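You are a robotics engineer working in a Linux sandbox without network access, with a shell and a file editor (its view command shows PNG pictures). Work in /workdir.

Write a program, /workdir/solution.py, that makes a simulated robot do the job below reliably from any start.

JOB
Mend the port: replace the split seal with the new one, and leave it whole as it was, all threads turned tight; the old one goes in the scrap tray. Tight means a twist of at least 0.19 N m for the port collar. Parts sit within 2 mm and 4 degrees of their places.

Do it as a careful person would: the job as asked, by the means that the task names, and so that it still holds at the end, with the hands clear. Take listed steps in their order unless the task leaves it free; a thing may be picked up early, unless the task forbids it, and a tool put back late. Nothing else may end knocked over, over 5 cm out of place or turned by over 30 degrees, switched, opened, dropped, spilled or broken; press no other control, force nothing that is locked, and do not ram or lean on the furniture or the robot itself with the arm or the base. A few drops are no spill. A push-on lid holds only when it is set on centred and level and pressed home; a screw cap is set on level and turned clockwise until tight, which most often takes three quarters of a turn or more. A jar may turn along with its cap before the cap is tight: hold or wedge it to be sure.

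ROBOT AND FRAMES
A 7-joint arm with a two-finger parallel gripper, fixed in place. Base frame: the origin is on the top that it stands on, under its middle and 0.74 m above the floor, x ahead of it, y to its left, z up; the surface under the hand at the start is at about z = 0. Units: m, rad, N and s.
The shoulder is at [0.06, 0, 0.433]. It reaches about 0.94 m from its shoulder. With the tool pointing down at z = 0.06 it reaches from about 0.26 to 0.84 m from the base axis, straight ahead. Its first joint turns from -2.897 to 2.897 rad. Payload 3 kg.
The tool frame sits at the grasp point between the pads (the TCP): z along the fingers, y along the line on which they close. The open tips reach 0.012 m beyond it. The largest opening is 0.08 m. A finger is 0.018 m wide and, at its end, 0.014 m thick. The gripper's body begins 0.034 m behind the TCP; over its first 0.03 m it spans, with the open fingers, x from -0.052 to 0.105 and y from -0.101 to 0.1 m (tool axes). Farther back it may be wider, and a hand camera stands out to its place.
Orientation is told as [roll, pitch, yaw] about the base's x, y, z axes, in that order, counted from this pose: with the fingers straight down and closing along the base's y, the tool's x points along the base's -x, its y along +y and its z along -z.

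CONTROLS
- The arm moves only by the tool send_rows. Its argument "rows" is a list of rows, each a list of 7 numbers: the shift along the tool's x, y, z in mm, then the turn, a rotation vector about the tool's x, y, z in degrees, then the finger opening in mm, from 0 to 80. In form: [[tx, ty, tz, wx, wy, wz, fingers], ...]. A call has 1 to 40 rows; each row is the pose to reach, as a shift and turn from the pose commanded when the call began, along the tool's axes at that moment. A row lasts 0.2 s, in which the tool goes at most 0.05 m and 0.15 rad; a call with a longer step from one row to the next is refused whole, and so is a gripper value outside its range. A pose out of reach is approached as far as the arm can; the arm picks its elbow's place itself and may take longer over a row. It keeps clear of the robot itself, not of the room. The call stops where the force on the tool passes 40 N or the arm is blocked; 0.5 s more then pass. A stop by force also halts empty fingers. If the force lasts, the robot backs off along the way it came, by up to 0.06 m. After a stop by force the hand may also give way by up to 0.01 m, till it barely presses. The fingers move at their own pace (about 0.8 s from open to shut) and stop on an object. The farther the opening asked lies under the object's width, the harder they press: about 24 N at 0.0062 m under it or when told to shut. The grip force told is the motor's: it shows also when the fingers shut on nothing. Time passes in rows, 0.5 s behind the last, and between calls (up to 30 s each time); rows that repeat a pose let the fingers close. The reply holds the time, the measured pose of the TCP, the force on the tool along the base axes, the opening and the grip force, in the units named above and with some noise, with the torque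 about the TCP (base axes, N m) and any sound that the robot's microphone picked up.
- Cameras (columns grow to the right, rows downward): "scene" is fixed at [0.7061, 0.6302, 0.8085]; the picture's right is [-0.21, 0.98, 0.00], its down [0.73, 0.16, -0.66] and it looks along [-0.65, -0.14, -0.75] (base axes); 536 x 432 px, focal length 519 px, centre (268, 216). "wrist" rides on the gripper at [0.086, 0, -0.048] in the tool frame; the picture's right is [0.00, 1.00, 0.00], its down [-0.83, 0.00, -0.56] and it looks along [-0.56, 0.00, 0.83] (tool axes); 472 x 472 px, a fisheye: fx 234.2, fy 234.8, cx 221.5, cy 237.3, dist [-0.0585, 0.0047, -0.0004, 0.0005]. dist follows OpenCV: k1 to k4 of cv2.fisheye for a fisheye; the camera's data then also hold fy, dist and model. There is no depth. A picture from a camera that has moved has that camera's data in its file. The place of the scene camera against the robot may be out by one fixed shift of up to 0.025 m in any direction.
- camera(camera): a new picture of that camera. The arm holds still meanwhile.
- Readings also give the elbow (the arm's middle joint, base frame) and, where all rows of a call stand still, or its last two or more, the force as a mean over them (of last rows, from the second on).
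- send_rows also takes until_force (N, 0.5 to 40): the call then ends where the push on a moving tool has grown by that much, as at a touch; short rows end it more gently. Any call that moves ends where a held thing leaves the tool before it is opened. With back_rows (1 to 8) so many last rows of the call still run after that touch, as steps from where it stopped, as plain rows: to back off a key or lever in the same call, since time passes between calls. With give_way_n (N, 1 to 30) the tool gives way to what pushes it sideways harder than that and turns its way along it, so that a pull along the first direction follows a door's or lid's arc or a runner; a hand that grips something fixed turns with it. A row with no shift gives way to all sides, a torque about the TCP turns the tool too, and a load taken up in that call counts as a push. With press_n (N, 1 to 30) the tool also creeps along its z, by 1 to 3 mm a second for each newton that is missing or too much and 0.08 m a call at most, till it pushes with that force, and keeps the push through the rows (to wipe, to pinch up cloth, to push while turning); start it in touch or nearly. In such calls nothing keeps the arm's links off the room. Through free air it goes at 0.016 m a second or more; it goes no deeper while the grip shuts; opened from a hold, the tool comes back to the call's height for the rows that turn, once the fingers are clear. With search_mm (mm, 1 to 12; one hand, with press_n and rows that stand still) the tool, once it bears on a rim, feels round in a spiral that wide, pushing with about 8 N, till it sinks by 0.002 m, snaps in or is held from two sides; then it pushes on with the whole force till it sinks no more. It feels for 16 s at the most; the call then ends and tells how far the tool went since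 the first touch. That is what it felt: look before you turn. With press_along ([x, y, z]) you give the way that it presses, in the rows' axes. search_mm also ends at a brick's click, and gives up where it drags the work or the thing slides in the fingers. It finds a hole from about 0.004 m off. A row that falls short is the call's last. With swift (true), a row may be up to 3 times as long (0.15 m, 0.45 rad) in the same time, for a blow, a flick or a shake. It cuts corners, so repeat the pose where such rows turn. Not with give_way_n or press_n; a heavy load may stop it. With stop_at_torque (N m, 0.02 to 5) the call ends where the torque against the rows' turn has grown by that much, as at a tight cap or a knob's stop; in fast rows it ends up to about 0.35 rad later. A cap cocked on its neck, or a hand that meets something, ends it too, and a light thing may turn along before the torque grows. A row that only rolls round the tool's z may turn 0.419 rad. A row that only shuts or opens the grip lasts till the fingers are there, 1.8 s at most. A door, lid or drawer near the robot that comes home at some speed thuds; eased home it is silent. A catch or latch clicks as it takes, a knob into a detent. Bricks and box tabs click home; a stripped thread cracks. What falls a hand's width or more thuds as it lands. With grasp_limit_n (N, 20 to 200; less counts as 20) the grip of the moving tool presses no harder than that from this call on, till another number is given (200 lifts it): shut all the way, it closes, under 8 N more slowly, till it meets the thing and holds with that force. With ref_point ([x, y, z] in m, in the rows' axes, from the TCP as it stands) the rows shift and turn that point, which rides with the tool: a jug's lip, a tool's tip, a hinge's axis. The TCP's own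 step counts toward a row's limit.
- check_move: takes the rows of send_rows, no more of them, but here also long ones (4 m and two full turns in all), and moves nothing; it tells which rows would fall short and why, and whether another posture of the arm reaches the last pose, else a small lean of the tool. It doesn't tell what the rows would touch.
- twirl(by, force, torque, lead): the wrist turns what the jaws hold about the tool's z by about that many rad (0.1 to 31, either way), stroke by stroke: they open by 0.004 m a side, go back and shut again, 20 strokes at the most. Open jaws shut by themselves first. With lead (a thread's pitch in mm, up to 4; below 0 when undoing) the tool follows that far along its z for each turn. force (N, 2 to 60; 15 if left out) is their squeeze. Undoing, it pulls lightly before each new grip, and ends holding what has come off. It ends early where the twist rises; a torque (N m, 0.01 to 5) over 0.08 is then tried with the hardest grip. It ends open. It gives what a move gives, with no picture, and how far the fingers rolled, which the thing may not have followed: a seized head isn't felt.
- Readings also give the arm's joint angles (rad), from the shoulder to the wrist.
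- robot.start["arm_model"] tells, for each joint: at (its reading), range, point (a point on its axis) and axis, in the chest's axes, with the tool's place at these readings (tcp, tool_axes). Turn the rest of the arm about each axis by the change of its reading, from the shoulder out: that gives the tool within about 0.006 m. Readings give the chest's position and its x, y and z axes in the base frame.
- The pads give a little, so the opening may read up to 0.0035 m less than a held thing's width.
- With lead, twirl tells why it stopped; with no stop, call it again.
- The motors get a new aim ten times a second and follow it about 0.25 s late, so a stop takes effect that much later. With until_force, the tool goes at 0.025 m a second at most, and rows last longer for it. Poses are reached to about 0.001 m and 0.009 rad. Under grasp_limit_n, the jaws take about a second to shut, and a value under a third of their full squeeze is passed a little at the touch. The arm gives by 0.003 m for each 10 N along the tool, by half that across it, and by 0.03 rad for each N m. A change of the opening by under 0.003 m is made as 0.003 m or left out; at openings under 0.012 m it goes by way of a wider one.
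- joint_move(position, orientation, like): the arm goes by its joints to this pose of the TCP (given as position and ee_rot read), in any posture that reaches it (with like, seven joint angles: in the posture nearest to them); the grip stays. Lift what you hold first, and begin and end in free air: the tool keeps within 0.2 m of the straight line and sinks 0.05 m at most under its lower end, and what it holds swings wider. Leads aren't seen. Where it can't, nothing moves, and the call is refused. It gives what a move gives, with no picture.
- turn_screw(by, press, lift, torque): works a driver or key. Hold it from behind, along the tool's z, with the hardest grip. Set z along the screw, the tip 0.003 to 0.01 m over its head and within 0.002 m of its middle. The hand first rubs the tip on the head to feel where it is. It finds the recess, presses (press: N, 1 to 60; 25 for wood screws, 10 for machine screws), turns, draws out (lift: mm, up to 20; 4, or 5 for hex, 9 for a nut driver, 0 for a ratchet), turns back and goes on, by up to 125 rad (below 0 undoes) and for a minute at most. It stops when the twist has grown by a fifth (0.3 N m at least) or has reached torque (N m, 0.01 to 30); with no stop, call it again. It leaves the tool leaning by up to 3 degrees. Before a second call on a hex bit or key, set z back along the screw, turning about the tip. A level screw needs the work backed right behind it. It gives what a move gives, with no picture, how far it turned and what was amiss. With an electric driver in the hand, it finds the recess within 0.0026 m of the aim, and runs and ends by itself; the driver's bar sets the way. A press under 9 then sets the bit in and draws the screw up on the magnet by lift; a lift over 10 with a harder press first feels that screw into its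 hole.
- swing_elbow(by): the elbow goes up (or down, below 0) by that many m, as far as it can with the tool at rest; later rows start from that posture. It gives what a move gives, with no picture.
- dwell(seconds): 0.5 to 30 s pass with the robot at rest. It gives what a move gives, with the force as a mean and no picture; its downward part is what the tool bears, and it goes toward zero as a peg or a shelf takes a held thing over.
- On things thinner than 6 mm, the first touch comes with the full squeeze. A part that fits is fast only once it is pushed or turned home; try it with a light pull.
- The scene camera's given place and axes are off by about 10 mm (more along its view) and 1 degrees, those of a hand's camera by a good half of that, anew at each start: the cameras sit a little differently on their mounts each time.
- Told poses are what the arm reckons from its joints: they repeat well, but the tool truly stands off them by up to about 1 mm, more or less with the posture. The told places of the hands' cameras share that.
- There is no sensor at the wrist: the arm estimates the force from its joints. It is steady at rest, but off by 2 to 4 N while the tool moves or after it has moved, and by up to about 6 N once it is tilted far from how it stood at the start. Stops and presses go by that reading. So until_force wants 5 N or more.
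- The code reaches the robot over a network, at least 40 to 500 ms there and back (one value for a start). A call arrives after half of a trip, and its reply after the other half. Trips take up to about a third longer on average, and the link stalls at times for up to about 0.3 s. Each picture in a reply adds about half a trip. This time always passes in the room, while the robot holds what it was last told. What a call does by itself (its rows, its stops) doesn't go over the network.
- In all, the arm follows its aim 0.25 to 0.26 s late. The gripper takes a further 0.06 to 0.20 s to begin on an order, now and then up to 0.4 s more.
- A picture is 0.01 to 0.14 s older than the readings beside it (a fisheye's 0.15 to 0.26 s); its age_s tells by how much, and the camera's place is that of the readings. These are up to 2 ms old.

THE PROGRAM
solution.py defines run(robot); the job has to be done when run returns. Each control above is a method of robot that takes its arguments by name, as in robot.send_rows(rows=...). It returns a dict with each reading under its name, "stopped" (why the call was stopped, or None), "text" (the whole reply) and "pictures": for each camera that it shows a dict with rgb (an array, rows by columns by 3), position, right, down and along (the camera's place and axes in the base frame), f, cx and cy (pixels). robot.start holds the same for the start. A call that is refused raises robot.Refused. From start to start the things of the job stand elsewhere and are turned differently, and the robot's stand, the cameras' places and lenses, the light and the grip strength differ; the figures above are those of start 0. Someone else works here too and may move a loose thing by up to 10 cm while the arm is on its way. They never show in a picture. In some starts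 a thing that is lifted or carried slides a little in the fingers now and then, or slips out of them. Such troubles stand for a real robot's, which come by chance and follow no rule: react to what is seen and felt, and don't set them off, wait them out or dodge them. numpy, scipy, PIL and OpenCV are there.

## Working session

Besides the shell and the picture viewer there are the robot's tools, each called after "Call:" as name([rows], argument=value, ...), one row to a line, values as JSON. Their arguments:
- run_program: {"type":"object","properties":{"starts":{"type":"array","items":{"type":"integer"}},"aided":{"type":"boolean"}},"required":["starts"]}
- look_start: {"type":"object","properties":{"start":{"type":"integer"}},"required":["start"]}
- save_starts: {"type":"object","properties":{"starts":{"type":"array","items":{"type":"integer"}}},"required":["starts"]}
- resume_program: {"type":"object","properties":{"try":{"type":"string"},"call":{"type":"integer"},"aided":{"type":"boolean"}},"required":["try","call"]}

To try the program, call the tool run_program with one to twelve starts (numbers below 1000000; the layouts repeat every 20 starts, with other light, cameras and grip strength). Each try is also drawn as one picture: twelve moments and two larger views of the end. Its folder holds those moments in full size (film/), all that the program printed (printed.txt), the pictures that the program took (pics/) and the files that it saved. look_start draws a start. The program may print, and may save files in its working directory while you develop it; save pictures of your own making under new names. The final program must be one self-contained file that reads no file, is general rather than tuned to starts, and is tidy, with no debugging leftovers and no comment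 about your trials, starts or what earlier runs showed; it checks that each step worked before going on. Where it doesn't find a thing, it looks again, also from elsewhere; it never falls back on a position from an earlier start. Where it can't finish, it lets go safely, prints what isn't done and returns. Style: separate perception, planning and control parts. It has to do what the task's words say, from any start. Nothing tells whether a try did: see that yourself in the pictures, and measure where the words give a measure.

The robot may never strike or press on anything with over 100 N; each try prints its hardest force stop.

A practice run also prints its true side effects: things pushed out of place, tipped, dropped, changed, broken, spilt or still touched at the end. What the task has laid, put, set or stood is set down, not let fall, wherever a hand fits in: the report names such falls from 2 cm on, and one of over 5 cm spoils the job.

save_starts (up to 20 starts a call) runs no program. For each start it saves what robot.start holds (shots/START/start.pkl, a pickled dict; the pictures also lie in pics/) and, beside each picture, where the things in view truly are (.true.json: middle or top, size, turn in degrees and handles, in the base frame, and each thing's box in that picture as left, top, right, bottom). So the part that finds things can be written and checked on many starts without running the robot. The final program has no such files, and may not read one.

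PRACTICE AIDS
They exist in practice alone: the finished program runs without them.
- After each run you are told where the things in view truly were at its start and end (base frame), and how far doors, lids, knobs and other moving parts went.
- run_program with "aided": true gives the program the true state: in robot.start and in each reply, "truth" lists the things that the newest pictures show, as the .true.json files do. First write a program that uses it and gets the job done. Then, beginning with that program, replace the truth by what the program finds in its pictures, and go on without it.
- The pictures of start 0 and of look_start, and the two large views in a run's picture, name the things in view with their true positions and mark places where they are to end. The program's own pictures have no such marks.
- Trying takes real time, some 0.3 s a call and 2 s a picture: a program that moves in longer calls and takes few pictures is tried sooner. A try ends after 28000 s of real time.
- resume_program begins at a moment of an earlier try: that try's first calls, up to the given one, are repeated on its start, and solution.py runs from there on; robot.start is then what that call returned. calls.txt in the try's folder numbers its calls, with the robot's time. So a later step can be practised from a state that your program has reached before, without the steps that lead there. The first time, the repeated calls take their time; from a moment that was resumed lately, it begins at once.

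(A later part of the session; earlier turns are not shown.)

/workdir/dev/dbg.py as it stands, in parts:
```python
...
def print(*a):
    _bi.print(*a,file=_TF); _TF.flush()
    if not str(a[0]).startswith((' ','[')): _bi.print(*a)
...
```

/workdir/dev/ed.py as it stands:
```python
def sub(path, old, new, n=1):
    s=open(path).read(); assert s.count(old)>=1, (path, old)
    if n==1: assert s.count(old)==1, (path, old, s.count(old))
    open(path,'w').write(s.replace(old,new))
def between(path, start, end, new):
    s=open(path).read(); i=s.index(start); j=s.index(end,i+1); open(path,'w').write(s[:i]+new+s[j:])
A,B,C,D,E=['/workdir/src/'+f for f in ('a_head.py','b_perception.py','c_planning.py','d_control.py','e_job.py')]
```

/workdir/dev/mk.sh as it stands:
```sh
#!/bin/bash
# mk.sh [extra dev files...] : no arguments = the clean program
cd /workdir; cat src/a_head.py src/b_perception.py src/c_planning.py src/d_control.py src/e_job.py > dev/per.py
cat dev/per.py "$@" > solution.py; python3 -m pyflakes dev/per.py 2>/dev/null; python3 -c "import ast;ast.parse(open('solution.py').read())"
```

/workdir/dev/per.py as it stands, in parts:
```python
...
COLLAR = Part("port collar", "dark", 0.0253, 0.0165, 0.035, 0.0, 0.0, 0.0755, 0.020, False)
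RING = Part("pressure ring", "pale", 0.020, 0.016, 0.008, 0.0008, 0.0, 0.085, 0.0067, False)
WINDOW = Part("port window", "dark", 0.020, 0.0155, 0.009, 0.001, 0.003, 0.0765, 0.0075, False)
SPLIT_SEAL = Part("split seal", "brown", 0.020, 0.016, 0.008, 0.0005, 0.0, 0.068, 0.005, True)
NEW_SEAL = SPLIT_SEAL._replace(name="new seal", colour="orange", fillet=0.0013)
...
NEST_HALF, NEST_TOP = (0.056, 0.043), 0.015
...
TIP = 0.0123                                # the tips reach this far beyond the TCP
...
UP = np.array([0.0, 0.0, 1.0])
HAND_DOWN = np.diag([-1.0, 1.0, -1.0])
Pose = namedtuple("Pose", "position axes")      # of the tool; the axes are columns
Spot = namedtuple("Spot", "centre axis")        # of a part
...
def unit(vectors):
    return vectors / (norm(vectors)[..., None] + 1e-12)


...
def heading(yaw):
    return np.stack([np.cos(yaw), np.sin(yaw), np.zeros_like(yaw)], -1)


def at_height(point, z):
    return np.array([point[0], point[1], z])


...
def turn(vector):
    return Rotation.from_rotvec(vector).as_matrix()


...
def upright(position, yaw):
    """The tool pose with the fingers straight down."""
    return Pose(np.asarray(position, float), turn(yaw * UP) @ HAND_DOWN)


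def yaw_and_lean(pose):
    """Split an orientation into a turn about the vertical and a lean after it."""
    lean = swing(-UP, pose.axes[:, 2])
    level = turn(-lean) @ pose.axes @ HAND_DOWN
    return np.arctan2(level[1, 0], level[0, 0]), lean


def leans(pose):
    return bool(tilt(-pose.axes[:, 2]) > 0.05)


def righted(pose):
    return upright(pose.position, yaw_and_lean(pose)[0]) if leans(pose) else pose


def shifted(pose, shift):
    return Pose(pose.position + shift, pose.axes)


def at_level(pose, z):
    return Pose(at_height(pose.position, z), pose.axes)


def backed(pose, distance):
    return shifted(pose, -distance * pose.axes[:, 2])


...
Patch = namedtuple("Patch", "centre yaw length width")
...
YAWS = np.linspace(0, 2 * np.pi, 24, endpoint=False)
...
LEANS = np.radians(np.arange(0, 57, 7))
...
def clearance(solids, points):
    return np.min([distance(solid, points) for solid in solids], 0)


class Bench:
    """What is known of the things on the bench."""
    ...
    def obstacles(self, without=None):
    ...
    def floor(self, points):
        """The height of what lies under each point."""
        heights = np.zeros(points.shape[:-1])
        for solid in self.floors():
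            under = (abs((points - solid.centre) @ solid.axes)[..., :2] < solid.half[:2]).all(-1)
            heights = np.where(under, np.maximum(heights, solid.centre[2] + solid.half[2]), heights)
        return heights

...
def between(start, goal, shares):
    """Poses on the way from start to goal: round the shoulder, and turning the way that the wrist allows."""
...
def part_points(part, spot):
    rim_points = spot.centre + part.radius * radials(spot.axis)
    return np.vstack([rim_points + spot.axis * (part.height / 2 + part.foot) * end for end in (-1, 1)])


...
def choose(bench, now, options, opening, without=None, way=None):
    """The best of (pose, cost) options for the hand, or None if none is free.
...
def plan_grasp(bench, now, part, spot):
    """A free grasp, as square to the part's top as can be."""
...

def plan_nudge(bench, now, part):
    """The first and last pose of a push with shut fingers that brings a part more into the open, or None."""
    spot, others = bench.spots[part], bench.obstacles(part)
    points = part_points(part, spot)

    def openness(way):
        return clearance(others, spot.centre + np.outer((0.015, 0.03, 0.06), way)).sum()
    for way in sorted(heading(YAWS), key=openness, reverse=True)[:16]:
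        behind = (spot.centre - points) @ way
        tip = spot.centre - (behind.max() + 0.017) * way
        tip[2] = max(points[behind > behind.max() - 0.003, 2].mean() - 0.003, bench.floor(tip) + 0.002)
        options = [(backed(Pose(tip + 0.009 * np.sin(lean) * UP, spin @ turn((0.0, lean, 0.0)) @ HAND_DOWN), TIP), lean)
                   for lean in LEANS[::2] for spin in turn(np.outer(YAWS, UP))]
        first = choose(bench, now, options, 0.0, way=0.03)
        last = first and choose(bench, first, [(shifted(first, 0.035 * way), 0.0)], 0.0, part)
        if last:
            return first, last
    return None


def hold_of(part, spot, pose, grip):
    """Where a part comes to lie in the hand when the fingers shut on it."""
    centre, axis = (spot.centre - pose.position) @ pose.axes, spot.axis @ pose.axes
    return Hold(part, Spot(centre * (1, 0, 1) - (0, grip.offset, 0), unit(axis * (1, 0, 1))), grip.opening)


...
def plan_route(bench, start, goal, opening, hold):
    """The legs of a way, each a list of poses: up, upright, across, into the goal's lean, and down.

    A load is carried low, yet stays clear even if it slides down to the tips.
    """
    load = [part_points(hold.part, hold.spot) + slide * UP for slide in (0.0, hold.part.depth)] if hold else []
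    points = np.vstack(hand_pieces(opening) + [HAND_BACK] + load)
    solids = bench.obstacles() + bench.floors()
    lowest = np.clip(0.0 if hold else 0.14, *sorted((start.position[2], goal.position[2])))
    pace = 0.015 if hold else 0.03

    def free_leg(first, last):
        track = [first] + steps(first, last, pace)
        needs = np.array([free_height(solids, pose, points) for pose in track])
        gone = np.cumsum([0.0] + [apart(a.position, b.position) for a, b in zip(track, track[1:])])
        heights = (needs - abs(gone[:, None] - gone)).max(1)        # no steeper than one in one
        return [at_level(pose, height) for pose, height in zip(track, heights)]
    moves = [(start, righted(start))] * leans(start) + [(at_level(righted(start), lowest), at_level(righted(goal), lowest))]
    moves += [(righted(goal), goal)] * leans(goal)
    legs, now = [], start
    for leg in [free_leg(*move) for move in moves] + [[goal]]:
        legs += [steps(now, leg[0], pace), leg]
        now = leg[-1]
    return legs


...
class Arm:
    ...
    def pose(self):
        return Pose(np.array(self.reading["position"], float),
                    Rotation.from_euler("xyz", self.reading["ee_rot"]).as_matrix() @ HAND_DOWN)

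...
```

Call:
resume_program(try="036_start59", call=237, aided=true)

```text
start 59: the program ran to its end; ended at 834 s after 306 calls; force stops 0; side effects: none; picture: runs/042_start59/film.png
truly, at the start (base frame, m): new seal middle [0.28, 0.229, 0.012], turned -4.0 degrees; port window middle [0.42, 0.24, 0.076], turned 0.0 degrees; silver pressure ring middle [0.42, 0.24, 0.085], turned 0.0 degrees; port collar middle [0.42, 0.24, 0.076], turned 0.0 degrees; scrap tray top [0.375, 0.132, 0.012], turned -178.0 degrees; scrap tray middle [0.375, 0.132, 0.019], turned -178.0 degrees; teal dive housing middle [0.42, 0.24, 0.039], turned 0.0 degrees; housing repair board middle [0.42, 0.245, 0.008], turned 0.0 degrees
truly, at the end (base frame, m): new seal middle [0.28, 0.229, 0.012], turned -4.0 degrees; port window middle [0.321, 0.277, 0.015], turned 15.0 degrees; silver pressure ring middle [0.524, 0.174, 0.012], turned 150.0 degrees; port collar middle [0.546, 0.24, 0.026], turned 125.0 degrees; split seal middle [0.408, 0.194, 0.027], turned 2.0 degrees; scrap tray top [0.375, 0.132, 0.012], turned -178.0 degrees; teal dive housing middle [0.42, 0.24, 0.039], turned 0.0 degrees; housing repair board middle [0.42, 0.245, 0.008], turned 0.0 degrees; scrap tray middle [0.375, 0.132, 0.019], turned -178.0 degrees; housing port leaflet middle [0.398, 0.511, 0.133], turned -4.0 degrees
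Trying again: there was no room to take the split seal.
Trying again: there was no room to take the split seal.
Trying again: there was no room to take the split seal.
Trying again: there was no room to take the split seal.
Trying again: there was no room to take the split seal.
Trying again: there was no room to take the split seal.
Trying again: there was no room to take the split seal.
Trying again: there was no room to take the split seal.
Trying again: there was no room to take the split seal.
Trying again: there was no room to take the split seal.
Trying again: there was no room to take the split seal.
Trying again: there was no room to take the split seal.
too many setbacks
setbacks 12
```

Call:
resume_program(try="036_start56", call=488, aided=true)

```text
start 56: the program ran to its end; ended at 764 s after 28 calls; force stops 0; side effects: none; picture: runs/043_start56/film.png
truly, at the start (base frame, m): new seal middle [0.295, -0.361, 0.012], turned -108.0 degrees; port window middle [0.29, -0.52, 0.076], turned -90.0 degrees; silver pressure ring middle [0.29, -0.52, 0.085], turned -90.0 degrees; port collar middle [0.29, -0.52, 0.076], turned -90.0 degrees; scrap tray top [0.265, -0.72, 0.012], turned -90.0 degrees; teal dive housing middle [0.29, -0.52, 0.039], turned -90.0 degrees; housing repair board middle [0.295, -0.52, 0.008], turned -90.0 degrees; scrap tray middle [0.265, -0.72, 0.019], turned -90.0 degrees
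truly, at the end (base frame, m): new seal middle [0.347, -0.452, 0.012], turned -61.0 degrees; port window middle [0.214, -0.621, 0.015], turned -135.0 degrees; silver pressure ring middle [0.352, -0.633, 0.012], turned -89.0 degrees; port collar middle [0.215, -0.408, 0.026], turned -47.0 degrees; split seal middle [0.265, -0.72, 0.016], turned -11.0 degrees; scrap tray top [0.265, -0.72, 0.012], turned -90.0 degrees; teal dive housing middle [0.29, -0.52, 0.039], turned -90.0 degrees; housing repair board middle [0.295, -0.52, 0.008], turned -90.0 degrees; housing port leaflet middle [0.574, -0.553, 0.133], turned -90.0 degrees; scrap tray middle [0.265, -0.72, 0.019], turned -90.0 degrees
Trying again: there was no room to take the new seal.
The port is mended.
setbacks 1
```

Call:
resume_program(try="036_start49", call=691, aided=true)

```text
start 49: the program ran to its end; ended at 1133 s after 81 calls; force stops 0; side effects: none; picture: runs/044_start49/film.png
truly, at the start (base frame, m): new seal middle [0.015, -0.253, 0.01], turned -35.0 degrees; port window middle [0.14, -0.42, 0.076], turned -90.0 degrees; silver pressure ring middle [0.14, -0.42, 0.085], turned -90.0 degrees; port collar middle [0.14, -0.42, 0.076], turned -90.0 degrees; scrap tray top [0.115, -0.62, 0.012], turned -90.0 degrees; teal dive housing middle [0.14, -0.42, 0.039], turned -90.0 degrees; housing repair board middle [0.145, -0.42, 0.008], turned -90.0 degrees; scrap tray middle [0.115, -0.62, 0.019], turned -90.0 degrees
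truly, at the end (base frame, m): new seal middle [0.14, -0.421, 0.068], turned -75.0 degrees; port window middle [0.14, -0.421, 0.076], turned -75.0 degrees; silver pressure ring middle [0.14, -0.421, 0.085], turned 168.0 degrees; port collar middle [0.14, -0.296, 0.026], turned 109.0 degrees; split seal middle [0.116, -0.621, 0.016], turned -160.0 degrees; scrap tray top [0.115, -0.62, 0.012], turned -90.0 degrees; teal dive housing middle [0.14, -0.421, 0.039], turned -90.0 degrees; housing repair board middle [0.145, -0.42, 0.008], turned -90.0 degrees; housing port leaflet middle [0.393, -0.366, 0.133], turned -91.0 degrees; scrap tray middle [0.115, -0.62, 0.019], turned -90.0 degrees
Trying again: there was no room to take the port collar.
The port is mended.
setbacks 1
```

```bash
cd /workdir; grep -E "nudge|find split|make_room" runs/042_start59/trace.txt | cut -c1-200 | head -30
```

```text
  [c8 p2] find split seal -> [409.4 230.2  67.3] t36.1 | T [410. 229.  67.] t36
      [c11 p3] plan_nudge split seal -> [409.4 266.8  81.1] y1.31 l0 [409.4 231.8  81.1] y1.31 l0 | T [410. 229.  67.] t36
    [c17 p3] make_room split seal -> None | T [408. 194.  27.] t69
  [c55 p11] find split seal -> [407.5 194.8  28. ] t71.3 | T [408. 194.  27.] t69
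      [c59 p12] plan_nudge split seal -> [375.7 213.1  66.3] y1.31 l0 [406.  195.6  66.3] y1.31 l0 | T [408. 194.  27.] t69
    [c65 p12] make_room split seal -> None | T [408. 194.  27.] t69
  [c75 p14] find split seal -> [407.5 194.8  28.2] t70.9 | T [408. 194.  27.] t69
      [c79 p15] plan_nudge split seal -> [375.6 213.2  66.3] y0.52 l0 [405.9 195.7  66.3] y0.52 l0 | T [408. 194.  27.] t69
    [c85 p15] make_room split seal -> None | T [408. 194.  27.] t69
  [c95 p17] find split seal -> [407.3 195.2  27.5] t70.9 | T [408. 194.  27.] t69
      [c99 p18] plan_nudge split seal -> [375.5 213.6  66.3] y2.09 l0 [405.8 196.1  66.3] y2.09 l0 | T [408. 194.  27.] t69
    [c105 p18] make_room split seal -> None | T [408. 194.  27.] t69
  [c115 p20] find split seal -> [407.4 194.7  28.5] t71.4 | T [408. 194.  27.] t69
      [c119 p21] plan_nudge split seal -> [375.5 213.1  66.3] y-0.26 l0 [405.8 195.6  66.3] y-0.26 l0 | T [408. 194.  27.] t69
    [c126 p21] make_room split seal -> None | T [408. 194.  27.] t69
  [c136 p23] find split seal -> [407.5 195.2  27.6] t70.5 | T [408. 194.  27.] t69
      [c140 p24] plan_nudge split seal -> [375.6 213.6  66.3] y2.88 l0 [406.  196.1  66.3] y2.88 l0 | T [408. 194.  27.] t69
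    [c150 p24] make_room split seal -> None | T [408. 194.  27.] t69
  [c164 p26] find split seal -> [407.3 194.7  28.5] t71.2 | T [408. 194.  27.] t69
      [c168 p27] plan_nudge split seal -> [375.5 213.1  66.3] y-2.62 l0 [405.8 195.6  66.3] y-2.62 l0 | T [408. 194.  27.] t69
    [c176 p27] make_room split seal -> None | T [408. 194.  27.] t69
  [c190 p29] find split seal -> [407.2 195.1  28.2] t70.1 | T [408. 194.  27.] t69
      [c194 p30] plan_nudge split seal -> [375.4 213.5  66.3] y-1.05 l0 [405.7 196.   66.3] y-1.05 l0 | T [408. 194.  27.] t69
    [c204 p30] make_room split seal -> None | T [408. 194.  27.] t69
  [c226 p32] find split seal -> [407.5 195.   28. ] t70.9 | T [408. 194.  27.] t69
      [c230 p33] plan_nudge split seal -> [377.8 221.4  69.2] y1.31 l42 [408.1 203.9  69.2] y1.31 l42 | T [408. 194.  27.] t69
    [c237 p33] make_room split seal -> None | T [408. 194.  27.] t69
  [c248 p35] find split seal -> [407.4 194.9  28.3] t70.8 | T [408. 194.  27.] t69
      [c252 p36] plan_nudge split seal -> [373.4 221.2  69.2] y1.83 l42 [403.7 203.7  69.2] y1.83 l42 | T [408. 194.  27.] t69
    [c259 p36] make_room split seal -> None | T [408. 194.  27.] t69
```

View /workdir/runs/042_start59/film.png

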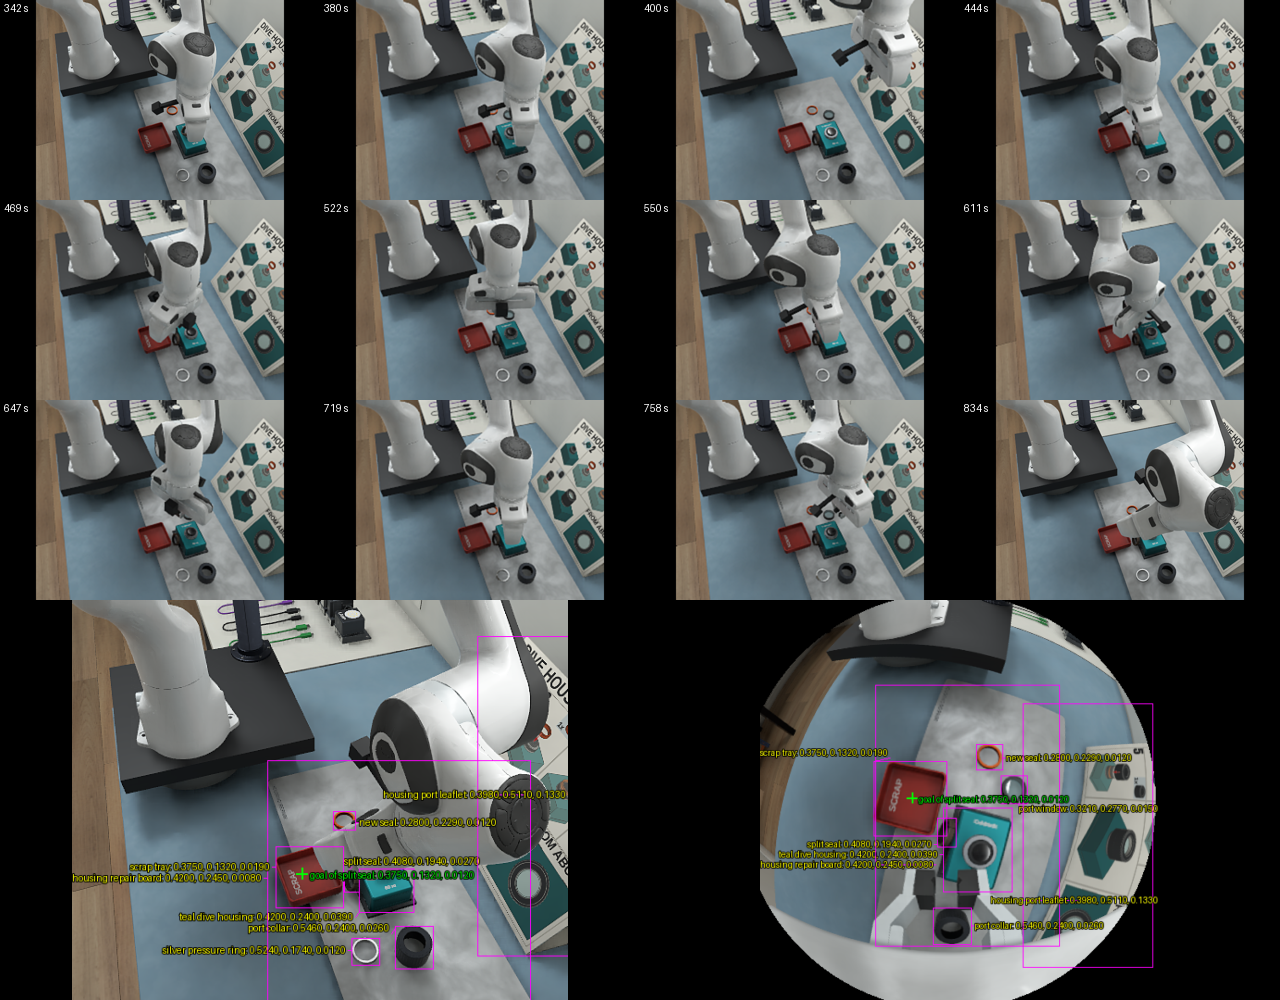

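```bash
cd /workdir && PYTHONPATH=dev python3 - <<'E'
from ed import *
between(C,"def plan_nudge(","def hold_of(",'''def plan_nudge(bench, now, part):
    """The first and last pose of a push with shut fingers that brings a part more into the open, or None."""
    spot, others = bench.spots[part], bench.obstacles(part)
    points = part_points(part, spot)
    leanings = [(spin @ turn((0.0, lean, 0.0)) @ HAND_DOWN, lean)
                for lean in LEANS[::2] for spin in turn(np.outer(YAWS, UP))]

    def openness(way):
        track = spot.centre + np.outer((0.015, 0.03, 0.06), way)
        return clearance(others, np.vstack([track, at_height(track[-1], NEST_TOP)])).sum()
    for way in sorted(heading(YAWS), key=openness, reverse=True)[:16]:
        behind = (spot.centre - points) @ way
        tip = spot.centre - (behind.max() + 0.017) * way
        tip[2] = max(points[behind > behind.max() - 0.003, 2].mean() - 0.003, bench.floor(tip) + 0.002)
        options = [(backed(Pose(tip + 0.009 * np.sin(lean) * UP, axes), TIP), lean) for axes, lean in leanings]
        first = choose(bench, now, options, 0.0, way=0.03) if tip[2] < points[:, 2].max() - 0.004 else None
        last = first and choose(bench, first, [(shifted(first, 0.035 * way), 0.0)], 0.0, part)
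        if last:
            return first, last
    return None


''')
sub(C,'''    moves = [(start, righted(start))] * leans(start) + [(at_level(righted(start), lowest), at_level(righted(goal), lowest))]
    moves += [(righted(goal), goal)] * leans(goal)
''','''    across = (at_level(righted(start), lowest), at_level(righted(goal), lowest))
    moves = [(start, righted(start))] * leans(start) + [across] + [(righted(goal), goal)] * leans(goal)
''')
E
dev/mk.sh dev/dbg.py dev/res_h.py
cat > /tmp/t.py <<'E'
import sys; sys.path.insert(0,'/workdir/dev')
from per import *
np.set_printoptions(precision=1,suppress=True)
b=Bench(); b.port=np.array([.4191,.2405,0]); b.yaw=0; b.leaflet=np.array([0,.171,0]); b.tray=Patch(np.array([.375,.132,.03]),-3.1067,.09,.09)
b.spots={NEW_SEAL:Spot(np.array([.28,.229,.012]),UP),WINDOW:Spot(np.array([.321,.277,.015]),UP),RING:Spot(np.array([.524,.174,.012]),UP),COLLAR:Spot(np.array([.546,.24,.026]),UP)}
now=upright([.41,.2,.12],1.3)
for c,ax in (([.4094,.2302,.0673],unit(np.array([-.68,-.73,0]))*np.sin(.63)+UP*np.cos(.63)),([.4075,.1948,.028],np.array([0,-np.sin(1.24),np.cos(1.24)])),([.43,.1948,.028],np.array([0,-np.sin(1.24),np.cos(1.24)])),([.455,.1948,.028],np.array([0,-np.sin(1.24),np.cos(1.24)]))):
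    b.spots[SPLIT_SEAL]=Spot(np.array(c),ax)
    g=plan_grasp(b,now,SPLIT_SEAL,b.spots[SPLIT_SEAL]); p=plan_nudge(b,now,SPLIT_SEAL)
    print(c,g and g.pose.position*1e3,p and (p[0].position*1e3,p[1].position*1e3,yaw_and_lean(p[0])))
E
python3 /tmp/t.py
```

```text
[0.4094, 0.2302, 0.0673] None (array([390.7, 262.6,  78.7]), array([408.2, 232.3,  78.7]), (np.float64(2.356194490192345), array([ 0., -0.,  0.])))
[0.4075, 0.1948, 0.028] [424.2 190.3  34.4] (array([444.5, 194.8,  37.3]), array([409.5, 194.8,  37.3]), (np.float64(1.5707963267948963), array([ 0., -0.,  0.])))
[0.43, 0.1948, 0.028] [446.7 188.5  33.5] (array([393. , 194.8,  37.3]), array([428. , 194.8,  37.3]), (np.float64(1.5707963267948963), array([ 0., -0.,  0.])))
[0.455, 0.1948, 0.028] [471.7 187.1  33.2] (array([418. , 194.8,  37.3]), array([453. , 194.8,  37.3]), (np.float64(1.5707963267948963), array([ 0., -0.,  0.])))
```

Call:
resume_program(try="036_start59", call=237, aided=true)

```text
start 59: the program ran to its end; ended at 529 s after 126 calls; force stops 1, the hardest at 40 N; side effects: none; picture: runs/045_start59/film.png
truly, at the start (base frame, m): new seal middle [0.28, 0.229, 0.012], turned -4.0 degrees; port window middle [0.42, 0.24, 0.076], turned 0.0 degrees; silver pressure ring middle [0.42, 0.24, 0.085], turned 0.0 degrees; port collar middle [0.42, 0.24, 0.076], turned 0.0 degrees; scrap tray top [0.375, 0.132, 0.012], turned -178.0 degrees; scrap tray middle [0.375, 0.132, 0.019], turned -178.0 degrees; teal dive housing middle [0.42, 0.24, 0.039], turned 0.0 degrees; housing repair board middle [0.42, 0.245, 0.008], turned 0.0 degrees
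truly, at the end (base frame, m): new seal middle [0.28, 0.229, 0.012], turned -4.0 degrees; port window middle [0.321, 0.277, 0.015], turned 15.0 degrees; silver pressure ring middle [0.524, 0.174, 0.012], turned 150.0 degrees; port collar middle [0.546, 0.24, 0.026], turned 125.0 degrees; split seal middle [0.374, 0.132, 0.016], turned -176.0 degrees; scrap tray top [0.375, 0.132, 0.012], turned -178.0 degrees; teal dive housing middle [0.421, 0.241, 0.039], turned 0.0 degrees; housing repair board middle [0.42, 0.245, 0.008], turned 0.0 degrees; scrap tray middle [0.375, 0.132, 0.019], turned -178.0 degrees; housing port leaflet middle [0.398, 0.511, 0.133], turned -4.0 degrees
Trying again: there was no room to take the split seal.
Trying again: there was no room to take the split seal.
Trying again: the part slipped out of the fingers.
The port is mended.
setbacks 3
```

```bash
cd /workdir && grep -vE "fit_loose|inspect" runs/045_start59/trace.txt | cut -c1-190 | head -60
```

```text
  [c8 p2] find split seal -> [409.4 230.2  67.5] t36.3 | T [410. 229.  67.] t36
  [c11 p3] find_tray  -> None 
    [c11 p3] plan_grasp split seal -> None | T [410. 229.  67.] t36
      [c11 p3] plan_grasp split seal -> None | T [410. 229.  67.] t36
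      [c11 p3] plan_grasp split seal -> None | T [410. 229.  67.] t36
      [c11 p3] plan_grasp split seal -> None | T [410. 229.  67.] t36
      [c11 p3] plan_nudge split seal -> [390.7 262.6  80.1] y2.36 l0 [408.2 232.2  80.1] y2.36 l0 | T [410. 229.  67.] t36
      [c15 p3] feel  -> 0.0000 
      [c17 p3] feel  -> 0.0208 
    [c18 p3] make_room split seal -> None | T [414. 226.  66.] t36
  [c18 p3] take split seal -> EXC Setback('there was no room to take the split seal') | T [414. 226.  66.] t36
[c18 p3] scrap  -> EXC Setback('there was no room to take the split seal') 
Trying again: there was no room to take the split seal.
[c20 p3] get_free  -> True 
  [c28 p5] find split seal -> [413.5 226.9  66.5] t36.4 | T [414. 226.  66.] t36
  [c31 p6] find_tray  -> None 
    [c31 p6] plan_grasp split seal -> None | T [414. 226.  66.] t36
      [c31 p6] plan_grasp split seal -> None | T [414. 226.  66.] t36
      [c31 p6] plan_grasp split seal -> None | T [414. 226.  66.] t36
      [c31 p6] plan_grasp split seal -> None | T [414. 226.  66.] t36
      [c31 p6] plan_grasp split seal -> None | T [414. 226.  66.] t36
      [c31 p6] plan_nudge split seal -> [394.9 259.1  79.7] y1.57 l0 [412.4 228.8  79.7] y1.57 l0 | T [414. 226.  66.] t36
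      [c35 p6] feel  -> 0.0000 
      [c37 p6] feel  -> 0.0333 
    [c38 p6] make_room split seal -> None | T [415. 226.  66.] t36
  [c38 p6] take split seal -> EXC Setback('there was no room to take the split seal') | T [415. 226.  66.] t36
[c38 p6] scrap  -> EXC Setback('there was no room to take the split seal') 
Trying again: there was no room to take the split seal.
[c40 p6] get_free  -> True 
  [c48 p8] find split seal -> [413.7 227.1  66.9] t35.7 | T [415. 226.  66.] t36
  [c52 p9] find_tray  -> None 
    [c52 p9] plan_grasp split seal -> [412.6 205.8  68.5] y3.05 l35 o16 | T [415. 226.  66.] t36
    [c59 p9] feel  -> 0.0020 
      ! 60 stopped in row 2: the held thing left the tool; the commanded pose is now the measured one [] [412.7 205.   70.4]
  [c60 p9] take split seal -> EXC Slipped('the part slipped out of the fingers') | T [418. 228.  68.] t44
[c60 p9] scrap  -> EXC Slipped('the part slipped out of the fingers') 
Trying again: the part slipped out of the fingers.
[c62 p9] get_free  -> True 
  [c73 p11] find split seal -> [417.5 227.2  67.2] t37.4 | T [418. 226.  67.] t36
  [c81 p12] find_tray  -> None 
    [c81 p12] plan_grasp split seal -> [419.4 205.9  68.3] y-3.02 l37 o13 | T [418. 226.  67.] t36
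    [c91 p12] feel  -> 0.0000 
      ! 92 stopped in row 2: the force on the tool passed its limit at 40 N (the readings are from after the stop); the commanded pose is now the measured one [] [419.2 205.7  68.4]
  [c93 p12] take split seal -> None | T [417. 218.  79.] t39
  [c100 p13] find_tray  -> None 
  [c100 p13] plan_scrap  -> [361.7 143.8  29.7] y0.79 l4 
    [c104 p13] feel  -> 0.0103 
    [c110 p15] came_along  -> False 
  [c111 p15] lay  -> None 
[c111 p15] scrap  -> False 
  [c120 p17] find split seal -> [373.1 132.6  16. ] t0.0 | T [374. 132.  16.] t0
  [c124 p18] find_tray  -> None 
[c124 p18] scrap  -> True 
[c125 p18] get_free  -> True 
The port is mended.
setbacks 3
```

```bash
cd /workdir; cp -r src dev/src_v3; dev/mk.sh dev/dbg.py; awk 'length>120{print FILENAME": "FNR}' src/*.py
```

```text
(no output)
```

Call:
run_program(starts=[65,66,67,68,69,70,71,75,76,79,80,82])

```text
start 65: the program ran to its end; ended at 696 s after 506 calls; force stops 0; side effects: none; picture: runs/046_start65/film.png
truly, at the start (base frame, m): new seal middle [0.432, 0.191, 0.012], turned -47.0 degrees; port window middle [0.47, 0.29, 0.076], turned 0.0 degrees; silver pressure ring middle [0.47, 0.29, 0.085], turned 0.0 degrees; port collar middle [0.47, 0.29, 0.076], turned 0.0 degrees; scrap tray top [0.67, 0.265, 0.012], turned 0.0 degrees; teal dive housing middle [0.47, 0.29, 0.039], turned 0.0 degrees; housing repair board middle [0.47, 0.295, 0.008], turned 0.0 degrees; scrap tray middle [0.67, 0.265, 0.019], turned 0.0 degrees
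truly, at the end (base frame, m): port window middle [0.471, 0.29, 0.076], turned 178.0 degrees; silver pressure ring middle [0.471, 0.29, 0.085], turned 16.0 degrees; port collar middle [0.47, 0.29, 0.076], turned -106.0 degrees; split seal middle [0.67, 0.266, 0.016], turned 135.0 degrees; scrap tray top [0.67, 0.265, 0.012], turned 0.0 degrees; teal dive housing middle [0.47, 0.29, 0.039], turned -1.0 degrees; scrap tray middle [0.67, 0.265, 0.019], turned 0.0 degrees; housing repair board middle [0.47, 0.295, 0.008], turned 0.0 degrees; housing port leaflet middle [0.391, 0.553, 0.133], turned 0.0 degrees
The port is mended.
setbacks 0

start 66: the program ran to its end; ended at 794 s after 564 calls; force stops 0; side effects: none; picture: runs/046_start66/film.png
truly, at the start (base frame, m): new seal middle [0.321, 0.263, 0.012], turned -12.0 degrees; port window middle [0.52, 0.24, 0.076], turned 0.0 degrees; silver pressure ring middle [0.52, 0.24, 0.085], turned 0.0 degrees; port collar middle [0.52, 0.24, 0.076], turned 0.0 degrees; scrap tray top [0.72, 0.215, 0.012], turned 0.0 degrees; teal dive housing middle [0.52, 0.24, 0.039], turned 0.0 degrees; housing repair board middle [0.52, 0.245, 0.008], turned 0.0 degrees; housing port leaflet middle [0.5, 0.516, 0.133], turned -4.0 degrees; scrap tray middle [0.72, 0.215, 0.019], turned 0.0 degrees
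truly, at the end (base frame, m): port window middle [0.52, 0.24, 0.076], turned 179.0 degrees; silver pressure ring middle [0.52, 0.241, 0.085], turned -166.0 degrees; port collar middle [0.52, 0.24, 0.076], turned -97.0 degrees; split seal middle [0.72, 0.214, 0.016], turned 131.0 degrees; scrap tray top [0.72, 0.215, 0.012], turned 0.0 degrees; scrap tray middle [0.72, 0.215, 0.019], turned 0.0 degrees; teal dive housing middle [0.52, 0.24, 0.039], turned -1.0 degrees; housing repair board middle [0.52, 0.245, 0.008], turned 0.0 degrees; housing port leaflet middle [0.5, 0.516, 0.133], turned -4.0 degrees
The port is mended.
setbacks 0

start 67: the program ran to its end; ended at 1108 s after 833 calls; force stops 0; side effects: none; picture: runs/046_start67/film.png
truly, at the start (base frame, m): new seal middle [0.232, 0.262, 0.011], turned -59.0 degrees; port window middle [0.52, 0.29, 0.076], turned 0.0 degrees; silver pressure ring middle [0.52, 0.29, 0.085], turned 0.0 degrees; port collar middle [0.52, 0.29, 0.076], turned 0.0 degrees; scrap tray top [0.72, 0.265, 0.012], turned 0.0 degrees; teal dive housing middle [0.52, 0.29, 0.039], turned 0.0 degrees; housing repair board middle [0.52, 0.295, 0.008], turned 0.0 degrees
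truly, at the end (base frame, m): port window middle [0.52, 0.29, 0.076], turned 45.0 degrees; silver pressure ring middle [0.52, 0.289, 0.085], turned 21.0 degrees; port collar middle [0.52, 0.29, 0.076], turned 90.0 degrees; split seal middle [0.72, 0.264, 0.016], turned 135.0 degrees; scrap tray top [0.72, 0.265, 0.012], turned 0.0 degrees; scrap tray middle [0.72, 0.265, 0.019], turned 0.0 degrees; teal dive housing middle [0.52, 0.29, 0.039], turned -1.0 degrees; housing repair board middle [0.52, 0.295, 0.008], turned 0.0 degrees; housing port leaflet middle [0.598, 0.542, 0.133], turned 0.0 degrees
Trying again: the part slipped out of the fingers.
Trying again: the part slipped out of the fingers.
Trying again: the port window has slid in the fingers.
Trying again: the part slipped out of the fingers.
The port is mended.
setbacks 4

start 68: the program ran to its end; ended at 831 s after 602 calls; force stops 0; side effects: none; picture: runs/046_start68/film.png
truly, at the start (base frame, m): new seal middle [0.257, 0.21, 0.012], turned -176.0 degrees; port window middle [0.52, 0.19, 0.076], turned 0.0 degrees; silver pressure ring middle [0.52, 0.19, 0.085], turned 0.0 degrees; port collar middle [0.52, 0.19, 0.076], turned 0.0 degrees; scrap tray top [0.72, 0.165, 0.012], turned 0.0 degrees; teal dive housing middle [0.52, 0.19, 0.039], turned 0.0 degrees; housing repair board middle [0.52, 0.195, 0.008], turned 0.0 degrees
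truly, at the end (base frame, m): port window middle [0.52, 0.19, 0.076], turned -178.0 degrees; silver pressure ring middle [0.519, 0.191, 0.085], turned -150.0 degrees; port collar middle [0.52, 0.19, 0.076], turned -94.0 degrees; split seal middle [0.72, 0.165, 0.016], turned -146.0 degrees; scrap tray top [0.72, 0.165, 0.012], turned 0.0 degrees; scrap tray middle [0.72, 0.165, 0.019], turned 0.0 degrees; teal dive housing middle [0.52, 0.19, 0.039], turned -1.0 degrees; housing repair board middle [0.52, 0.195, 0.008], turned 0.0 degrees; housing port leaflet middle [0.536, 0.456, 0.133], turned 2.0 degrees
Trying again: the part slipped out of the fingers.
The port is mended.
setbacks 1

start 69: the program ran to its end; ended at 1007 s after 623 calls; force stops 0; side effects: none; picture: runs/046_start69/film.png
truly, at the start (base frame, m): new seal middle [0.015, -0.253, 0.01], turned -35.0 degrees; port window middle [0.14, -0.42, 0.076], turned -90.0 degrees; silver pressure ring middle [0.14, -0.42, 0.085], turned -90.0 degrees; port collar middle [0.14, -0.42, 0.076], turned -90.0 degrees; scrap tray top [0.115, -0.62, 0.012], turned -90.0 degrees; teal dive housing middle [0.14, -0.42, 0.039], turned -90.0 degrees; scrap tray middle [0.115, -0.62, 0.019], turned -90.0 degrees; housing repair board middle [0.145, -0.42, 0.008], turned -90.0 degrees
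truly, at the end (base frame, m): port window middle [0.141, -0.42, 0.076], turned -59.0 degrees; silver pressure ring middle [0.141, -0.42, 0.085], turned 118.0 degrees; port collar middle [0.14, -0.42, 0.076], turned 174.0 degrees; split seal middle [0.116, -0.62, 0.016], turned -2.0 degrees; scrap tray top [0.115, -0.621, 0.012], turned -90.0 degrees; scrap tray middle [0.115, -0.621, 0.019], turned -90.0 degrees; teal dive housing middle [0.14, -0.42, 0.039], turned -91.0 degrees; housing repair board middle [0.145, -0.42, 0.008], turned -90.0 degrees; housing port leaflet middle [0.393, -0.366, 0.133], turned -91.0 degrees
Trying again: the part slipped out of the fingers.
The port is mended.
setbacks 1

start 70: the program ran to its end; ended at 167 s after 144 calls; force stops 0; side effects: none; picture: runs/046_start70/film.png
truly, at the start (base frame, m): new seal middle [0.009, 0.336, 0.012], turned -180.0 degrees; port window middle [0.163, 0.431, 0.076], turned 45.0 degrees; silver pressure ring middle [0.163, 0.431, 0.085], turned 45.0 degrees; port collar middle [0.163, 0.431, 0.076], turned 45.0 degrees; scrap tray top [0.322, 0.555, 0.012], turned 45.0 degrees; housing port leaflet middle [-0.005, 0.662, 0.133], turned 48.0 degrees; teal dive housing middle [0.163, 0.431, 0.039], turned 45.0 degrees; housing repair board middle [0.159, 0.435, 0.008], turned 45.0 degrees
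truly, at the end (base frame, m): new seal middle [0.009, 0.336, 0.012], turned -180.0 degrees; port window middle [0.163, 0.431, 0.076], turned 45.0 degrees; silver pressure ring middle [0.163, 0.431, 0.085], turned 45.0 degrees; port collar middle [0.163, 0.431, 0.076], turned 45.0 degrees; scrap tray top [0.322, 0.555, 0.012], turned 45.0 degrees; housing port leaflet middle [-0.005, 0.662, 0.133], turned 48.0 degrees; teal dive housing middle [0.163, 0.431, 0.039], turned 45.0 degrees
Trying again: a pose was out of reach.
Trying again: a pose was out of reach.
Trying again: a pose was out of reach.
Trying again: a pose was out of reach.
Trying again: a pose was out of reach.
Trying again: a pose was out of reach.
Trying again: a pose was out of reach.
Trying again: a pose was out of reach.
Trying again: a pose was out of reach.
Trying again: a pose was out of reach.
Trying again: a pose was out of reach.
Trying again: a pose was out of reach.
too many setbacks
setbacks 12

start 71: the program ran to its end; ended at 968 s after 653 calls; force stops 0; side effects: none; picture: runs/046_start71/film.png
truly, at the start (base frame, m): new seal middle [0.022, 0.354, 0.012], turned 18.0 degrees; port window middle [0.163, 0.573, 0.076], turned 45.0 degrees; silver pressure ring middle [0.163, 0.573, 0.085], turned 45.0 degrees; port collar middle [0.163, 0.573, 0.076], turned 45.0 degrees; scrap tray top [0.322, 0.697, 0.012], turned 45.0 degrees; teal dive housing middle [0.163, 0.573, 0.039], turned 45.0 degrees; housing repair board middle [0.159, 0.576, 0.008], turned 45.0 degrees; housing port leaflet middle [-0.024, 0.745, 0.133], turned 43.0 degrees
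truly, at the end (base frame, m): port window middle [0.163, 0.574, 0.076], turned -151.0 degrees; silver pressure ring middle [0.163, 0.575, 0.085], turned 44.0 degrees; port collar middle [0.163, 0.573, 0.076], turned -63.0 degrees; split seal middle [0.322, 0.698, 0.016], turned -51.0 degrees; scrap tray top [0.322, 0.697, 0.012], turned 45.0 degrees; scrap tray middle [0.322, 0.697, 0.019], turned 45.0 degrees; teal dive housing middle [0.163, 0.573, 0.039], turned 44.0 degrees; housing repair board middle [0.159, 0.577, 0.008], turned 45.0 degrees; housing port leaflet middle [-0.024, 0.745, 0.133], turned 43.0 degrees
Trying again: the part slipped out of the fingers.
Trying again: the part slipped out of the fingers.
Trying again: the part slipped out of the fingers.
The port is mended.
setbacks 3

start 75: the program ran to its end; ended at 840 s after 634 calls; force stops 7, the hardest at 123 N; side effects: port housing was pushed out of place; picture: runs/046_start75/film.png
truly, at the start (base frame, m): new seal middle [0.283, 0.154, 0.012], turned 156.0 degrees; port window middle [0.52, 0.19, 0.076], turned 0.0 degrees; silver pressure ring middle [0.52, 0.19, 0.085], turned 0.0 degrees; port collar middle [0.52, 0.19, 0.076], turned 0.0 degrees; scrap tray top [0.72, 0.165, 0.012], turned 0.0 degrees; housing port leaflet middle [0.502, 0.456, 0.133], turned 4.0 degrees; teal dive housing middle [0.52, 0.19, 0.039], turned 0.0 degrees; housing repair board middle [0.52, 0.195, 0.008], turned 0.0 degrees
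truly, at the end (base frame, m): new seal middle [0.283, 0.154, 0.012], turned 156.0 degrees; port window middle [0.612, 0.17, 0.015], turned -44.0 degrees; silver pressure ring middle [0.482, 0.104, 0.012], turned -31.0 degrees; port collar middle [0.395, 0.191, 0.026], turned 105.0 degrees; split seal middle [0.691, 0.151, 0.068], turned 16.0 degrees; scrap tray top [0.78, 0.176, 0.012], turned 15.0 degrees; teal dive housing middle [0.69, 0.151, 0.039], turned 15.0 degrees; scrap tray middle [0.78, 0.176, 0.019], turned 15.0 degrees; housing repair board middle [0.52, 0.195, 0.008], turned 0.0 degrees
Trying again: the part slipped out of the fingers.
Trying again: the part slipped out of the fingers.
Trying again: the arm was stopped on its way.
Trying again: the part slipped out of the fingers.
Trying again: the arm was stopped on its way.
Trying again: the arm was stopped on its way.
Trying again: the arm was stopped on its way.
Trying again: the arm was stopped on its way.
Trying again: the arm was stopped on its way.
Trying again: the arm was stopped on its way.
Trying again: the arm was stopped on its way.
Trying again: the arm was stopped on its way.
Giving up: the split seal is nowhere to be seen.
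Not done: put the split seal in the scrap tray; fit the new seal, the window and the pressure ring; screw the collar on tight.
setbacks 4

start 76: the program ran to its end; ended at 826 s after 546 calls; force stops 0; side effects: none; picture: runs/046_start76/film.png
truly, at the start (base frame, m): new seal middle [0.295, -0.361, 0.012], turned -108.0 degrees; port window middle [0.29, -0.52, 0.076], turned -90.0 degrees; silver pressure ring middle [0.29, -0.52, 0.085], turned -90.0 degrees; port collar middle [0.29, -0.52, 0.076], turned -90.0 degrees; split seal middle [0.29, -0.52, 0.068], turned -90.0 degrees; scrap tray top [0.265, -0.72, 0.012], turned -90.0 degrees; teal dive housing middle [0.29, -0.52, 0.039], turned -90.0 degrees; housing repair board middle [0.295, -0.52, 0.008], turned -90.0 degrees; housing port leaflet middle [0.574, -0.553, 0.133], turned -90.0 degrees
truly, at the end (base frame, m): port window middle [0.29, -0.521, 0.076], turned 93.0 degrees; silver pressure ring middle [0.289, -0.521, 0.085], turned -107.0 degrees; port collar middle [0.29, -0.52, 0.076], turned -168.0 degrees; split seal middle [0.265, -0.721, 0.016], turned 45.0 degrees; scrap tray top [0.265, -0.72, 0.012], turned -90.0 degrees; scrap tray middle [0.265, -0.72, 0.019], turned -90.0 degrees; teal dive housing middle [0.29, -0.52, 0.039], turned -91.0 degrees; housing repair board middle [0.295, -0.52, 0.008], turned -90.0 degrees; housing port leaflet middle [0.574, -0.553, 0.133], turned -90.0 degrees
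The port is mended.
setbacks 0

start 79: the program ran to its end; ended at 803 s after 600 calls; force stops 0; side effects: none; picture: runs/046_start79/film.png
truly, at the start (base frame, m): new seal middle [0.28, 0.229, 0.012], turned -4.0 degrees; port window middle [0.42, 0.24, 0.076], turned 0.0 degrees; silver pressure ring middle [0.42, 0.24, 0.085], turned 0.0 degrees; port collar middle [0.42, 0.24, 0.076], turned 0.0 degrees; scrap tray top [0.375, 0.132, 0.012], turned -178.0 degrees; scrap tray middle [0.375, 0.132, 0.019], turned -178.0 degrees; teal dive housing middle [0.42, 0.24, 0.039], turned 0.0 degrees; housing repair board middle [0.42, 0.245, 0.008], turned 0.0 degrees
truly, at the end (base frame, m): new seal middle [0.419, 0.24, 0.068], turned 174.0 degrees; port window middle [0.42, 0.241, 0.076], turned 168.0 degrees; silver pressure ring middle [0.42, 0.241, 0.085], turned -59.0 degrees; port collar middle [0.42, 0.24, 0.076], turned -29.0 degrees; split seal middle [0.375, 0.132, 0.016], turned -11.0 degrees; scrap tray top [0.375, 0.132, 0.012], turned -178.0 degrees; teal dive housing middle [0.42, 0.24, 0.039], turned -1.0 degrees; scrap tray middle [0.375, 0.132, 0.019], turned -178.0 degrees; housing repair board middle [0.42, 0.245, 0.008], turned 0.0 degrees; housing port leaflet middle [0.398, 0.511, 0.133], turned -4.0 degrees
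The port is mended.
setbacks 0

start 80: the program ran to its end; ended at 1349 s after 866 calls; force stops 0; side effects: none; picture: runs/046_start80/film.png
truly, at the start (base frame, m): new seal middle [0.069, 0.367, 0.012], turned -167.0 degrees; port window middle [0.163, 0.573, 0.076], turned 45.0 degrees; silver pressure ring middle [0.163, 0.573, 0.085], turned 45.0 degrees; port collar middle [0.163, 0.573, 0.076], turned 45.0 degrees; split seal middle [0.163, 0.573, 0.068], turned 45.0 degrees; scrap tray top [0.214, 0.469, 0.012], turned 157.0 degrees; scrap tray middle [0.214, 0.469, 0.019], turned 157.0 degrees; teal dive housing middle [0.163, 0.573, 0.039], turned 45.0 degrees; housing repair board middle [0.159, 0.576, 0.008], turned 45.0 degrees
truly, at the end (base frame, m): new seal middle [0.162, 0.575, 0.068], turned -9.0 degrees; port window middle [0.163, 0.575, 0.076], turned -150.0 degrees; silver pressure ring middle [0.163, 0.576, 0.085], turned -149.0 degrees; port collar middle [0.251, 0.664, 0.026], turned 171.0 degrees; split seal middle [0.215, 0.47, 0.016], turned 48.0 degrees; scrap tray top [0.214, 0.469, 0.012], turned 157.0 degrees; teal dive housing middle [0.163, 0.574, 0.039], turned 45.0 degrees; housing repair board middle [0.159, 0.576, 0.008], turned 45.0 degrees; scrap tray middle [0.214, 0.469, 0.019], turned 157.0 degrees; housing port leaflet middle [0.002, 0.816, 0.133], turned 46.0 degrees
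Trying again: the port collar met something on its way down.
Trying again: the port collar met something on its way down.
Trying again: the port collar met something on its way down.
Trying again: the port collar met something on its way down.
Trying again: the port collar met something on its way down.
Trying again: the port collar met something on its way down.
Trying again: the port collar met something on its way down.
Trying again: the port collar met something on its way down.
Trying again: the port collar met something on its way down.
Trying again: the port collar met something on its way down.
Trying again: the port collar met something on its way down.
Trying again: the port collar met something on its way down.
too many setbacks
setbacks 12

start 82: the program ran to its end; ended at 774 s after 555 calls; force stops 0; side effects: none; picture: runs/046_start82/film.png
truly, at the start (base frame, m): new seal middle [0.377, 0.199, 0.004], turned 25.0 degrees; port window middle [0.403, -0.007, 0.076], turned -135.0 degrees; silver pressure ring middle [0.403, -0.007, 0.085], turned -135.0 degrees; port collar middle [0.403, -0.007, 0.076], turned -135.0 degrees; scrap tray top [0.244, -0.131, 0.012], turned -135.0 degrees; housing port leaflet middle [0.591, -0.195, 0.133], turned -133.0 degrees; scrap tray middle [0.244, -0.131, 0.019], turned -135.0 degrees; teal dive housing middle [0.403, -0.007, 0.039], turned -135.0 degrees
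truly, at the end (base frame, m): new seal middle [0.404, -0.008, 0.068], turned 160.0 degrees; port window middle [0.403, -0.008, 0.076], turned 49.0 degrees; silver pressure ring middle [0.403, -0.008, 0.085], turned 76.0 degrees; port collar middle [0.403, -0.007, 0.076], turned 175.0 degrees; split seal middle [0.256, -0.131, 0.016], turned -60.0 degrees; scrap tray top [0.244, -0.131, 0.012], turned -135.0 degrees; scrap tray middle [0.244, -0.131, 0.019], turned -135.0 degrees; teal dive housing middle [0.403, -0.007, 0.039], turned -136.0 degrees; housing repair board middle [0.407, -0.011, 0.008], turned -135.0 degrees; housing port leaflet middle [0.591, -0.195, 0.133], turned -133.0 degrees
The port is mended.
setbacks 0
```

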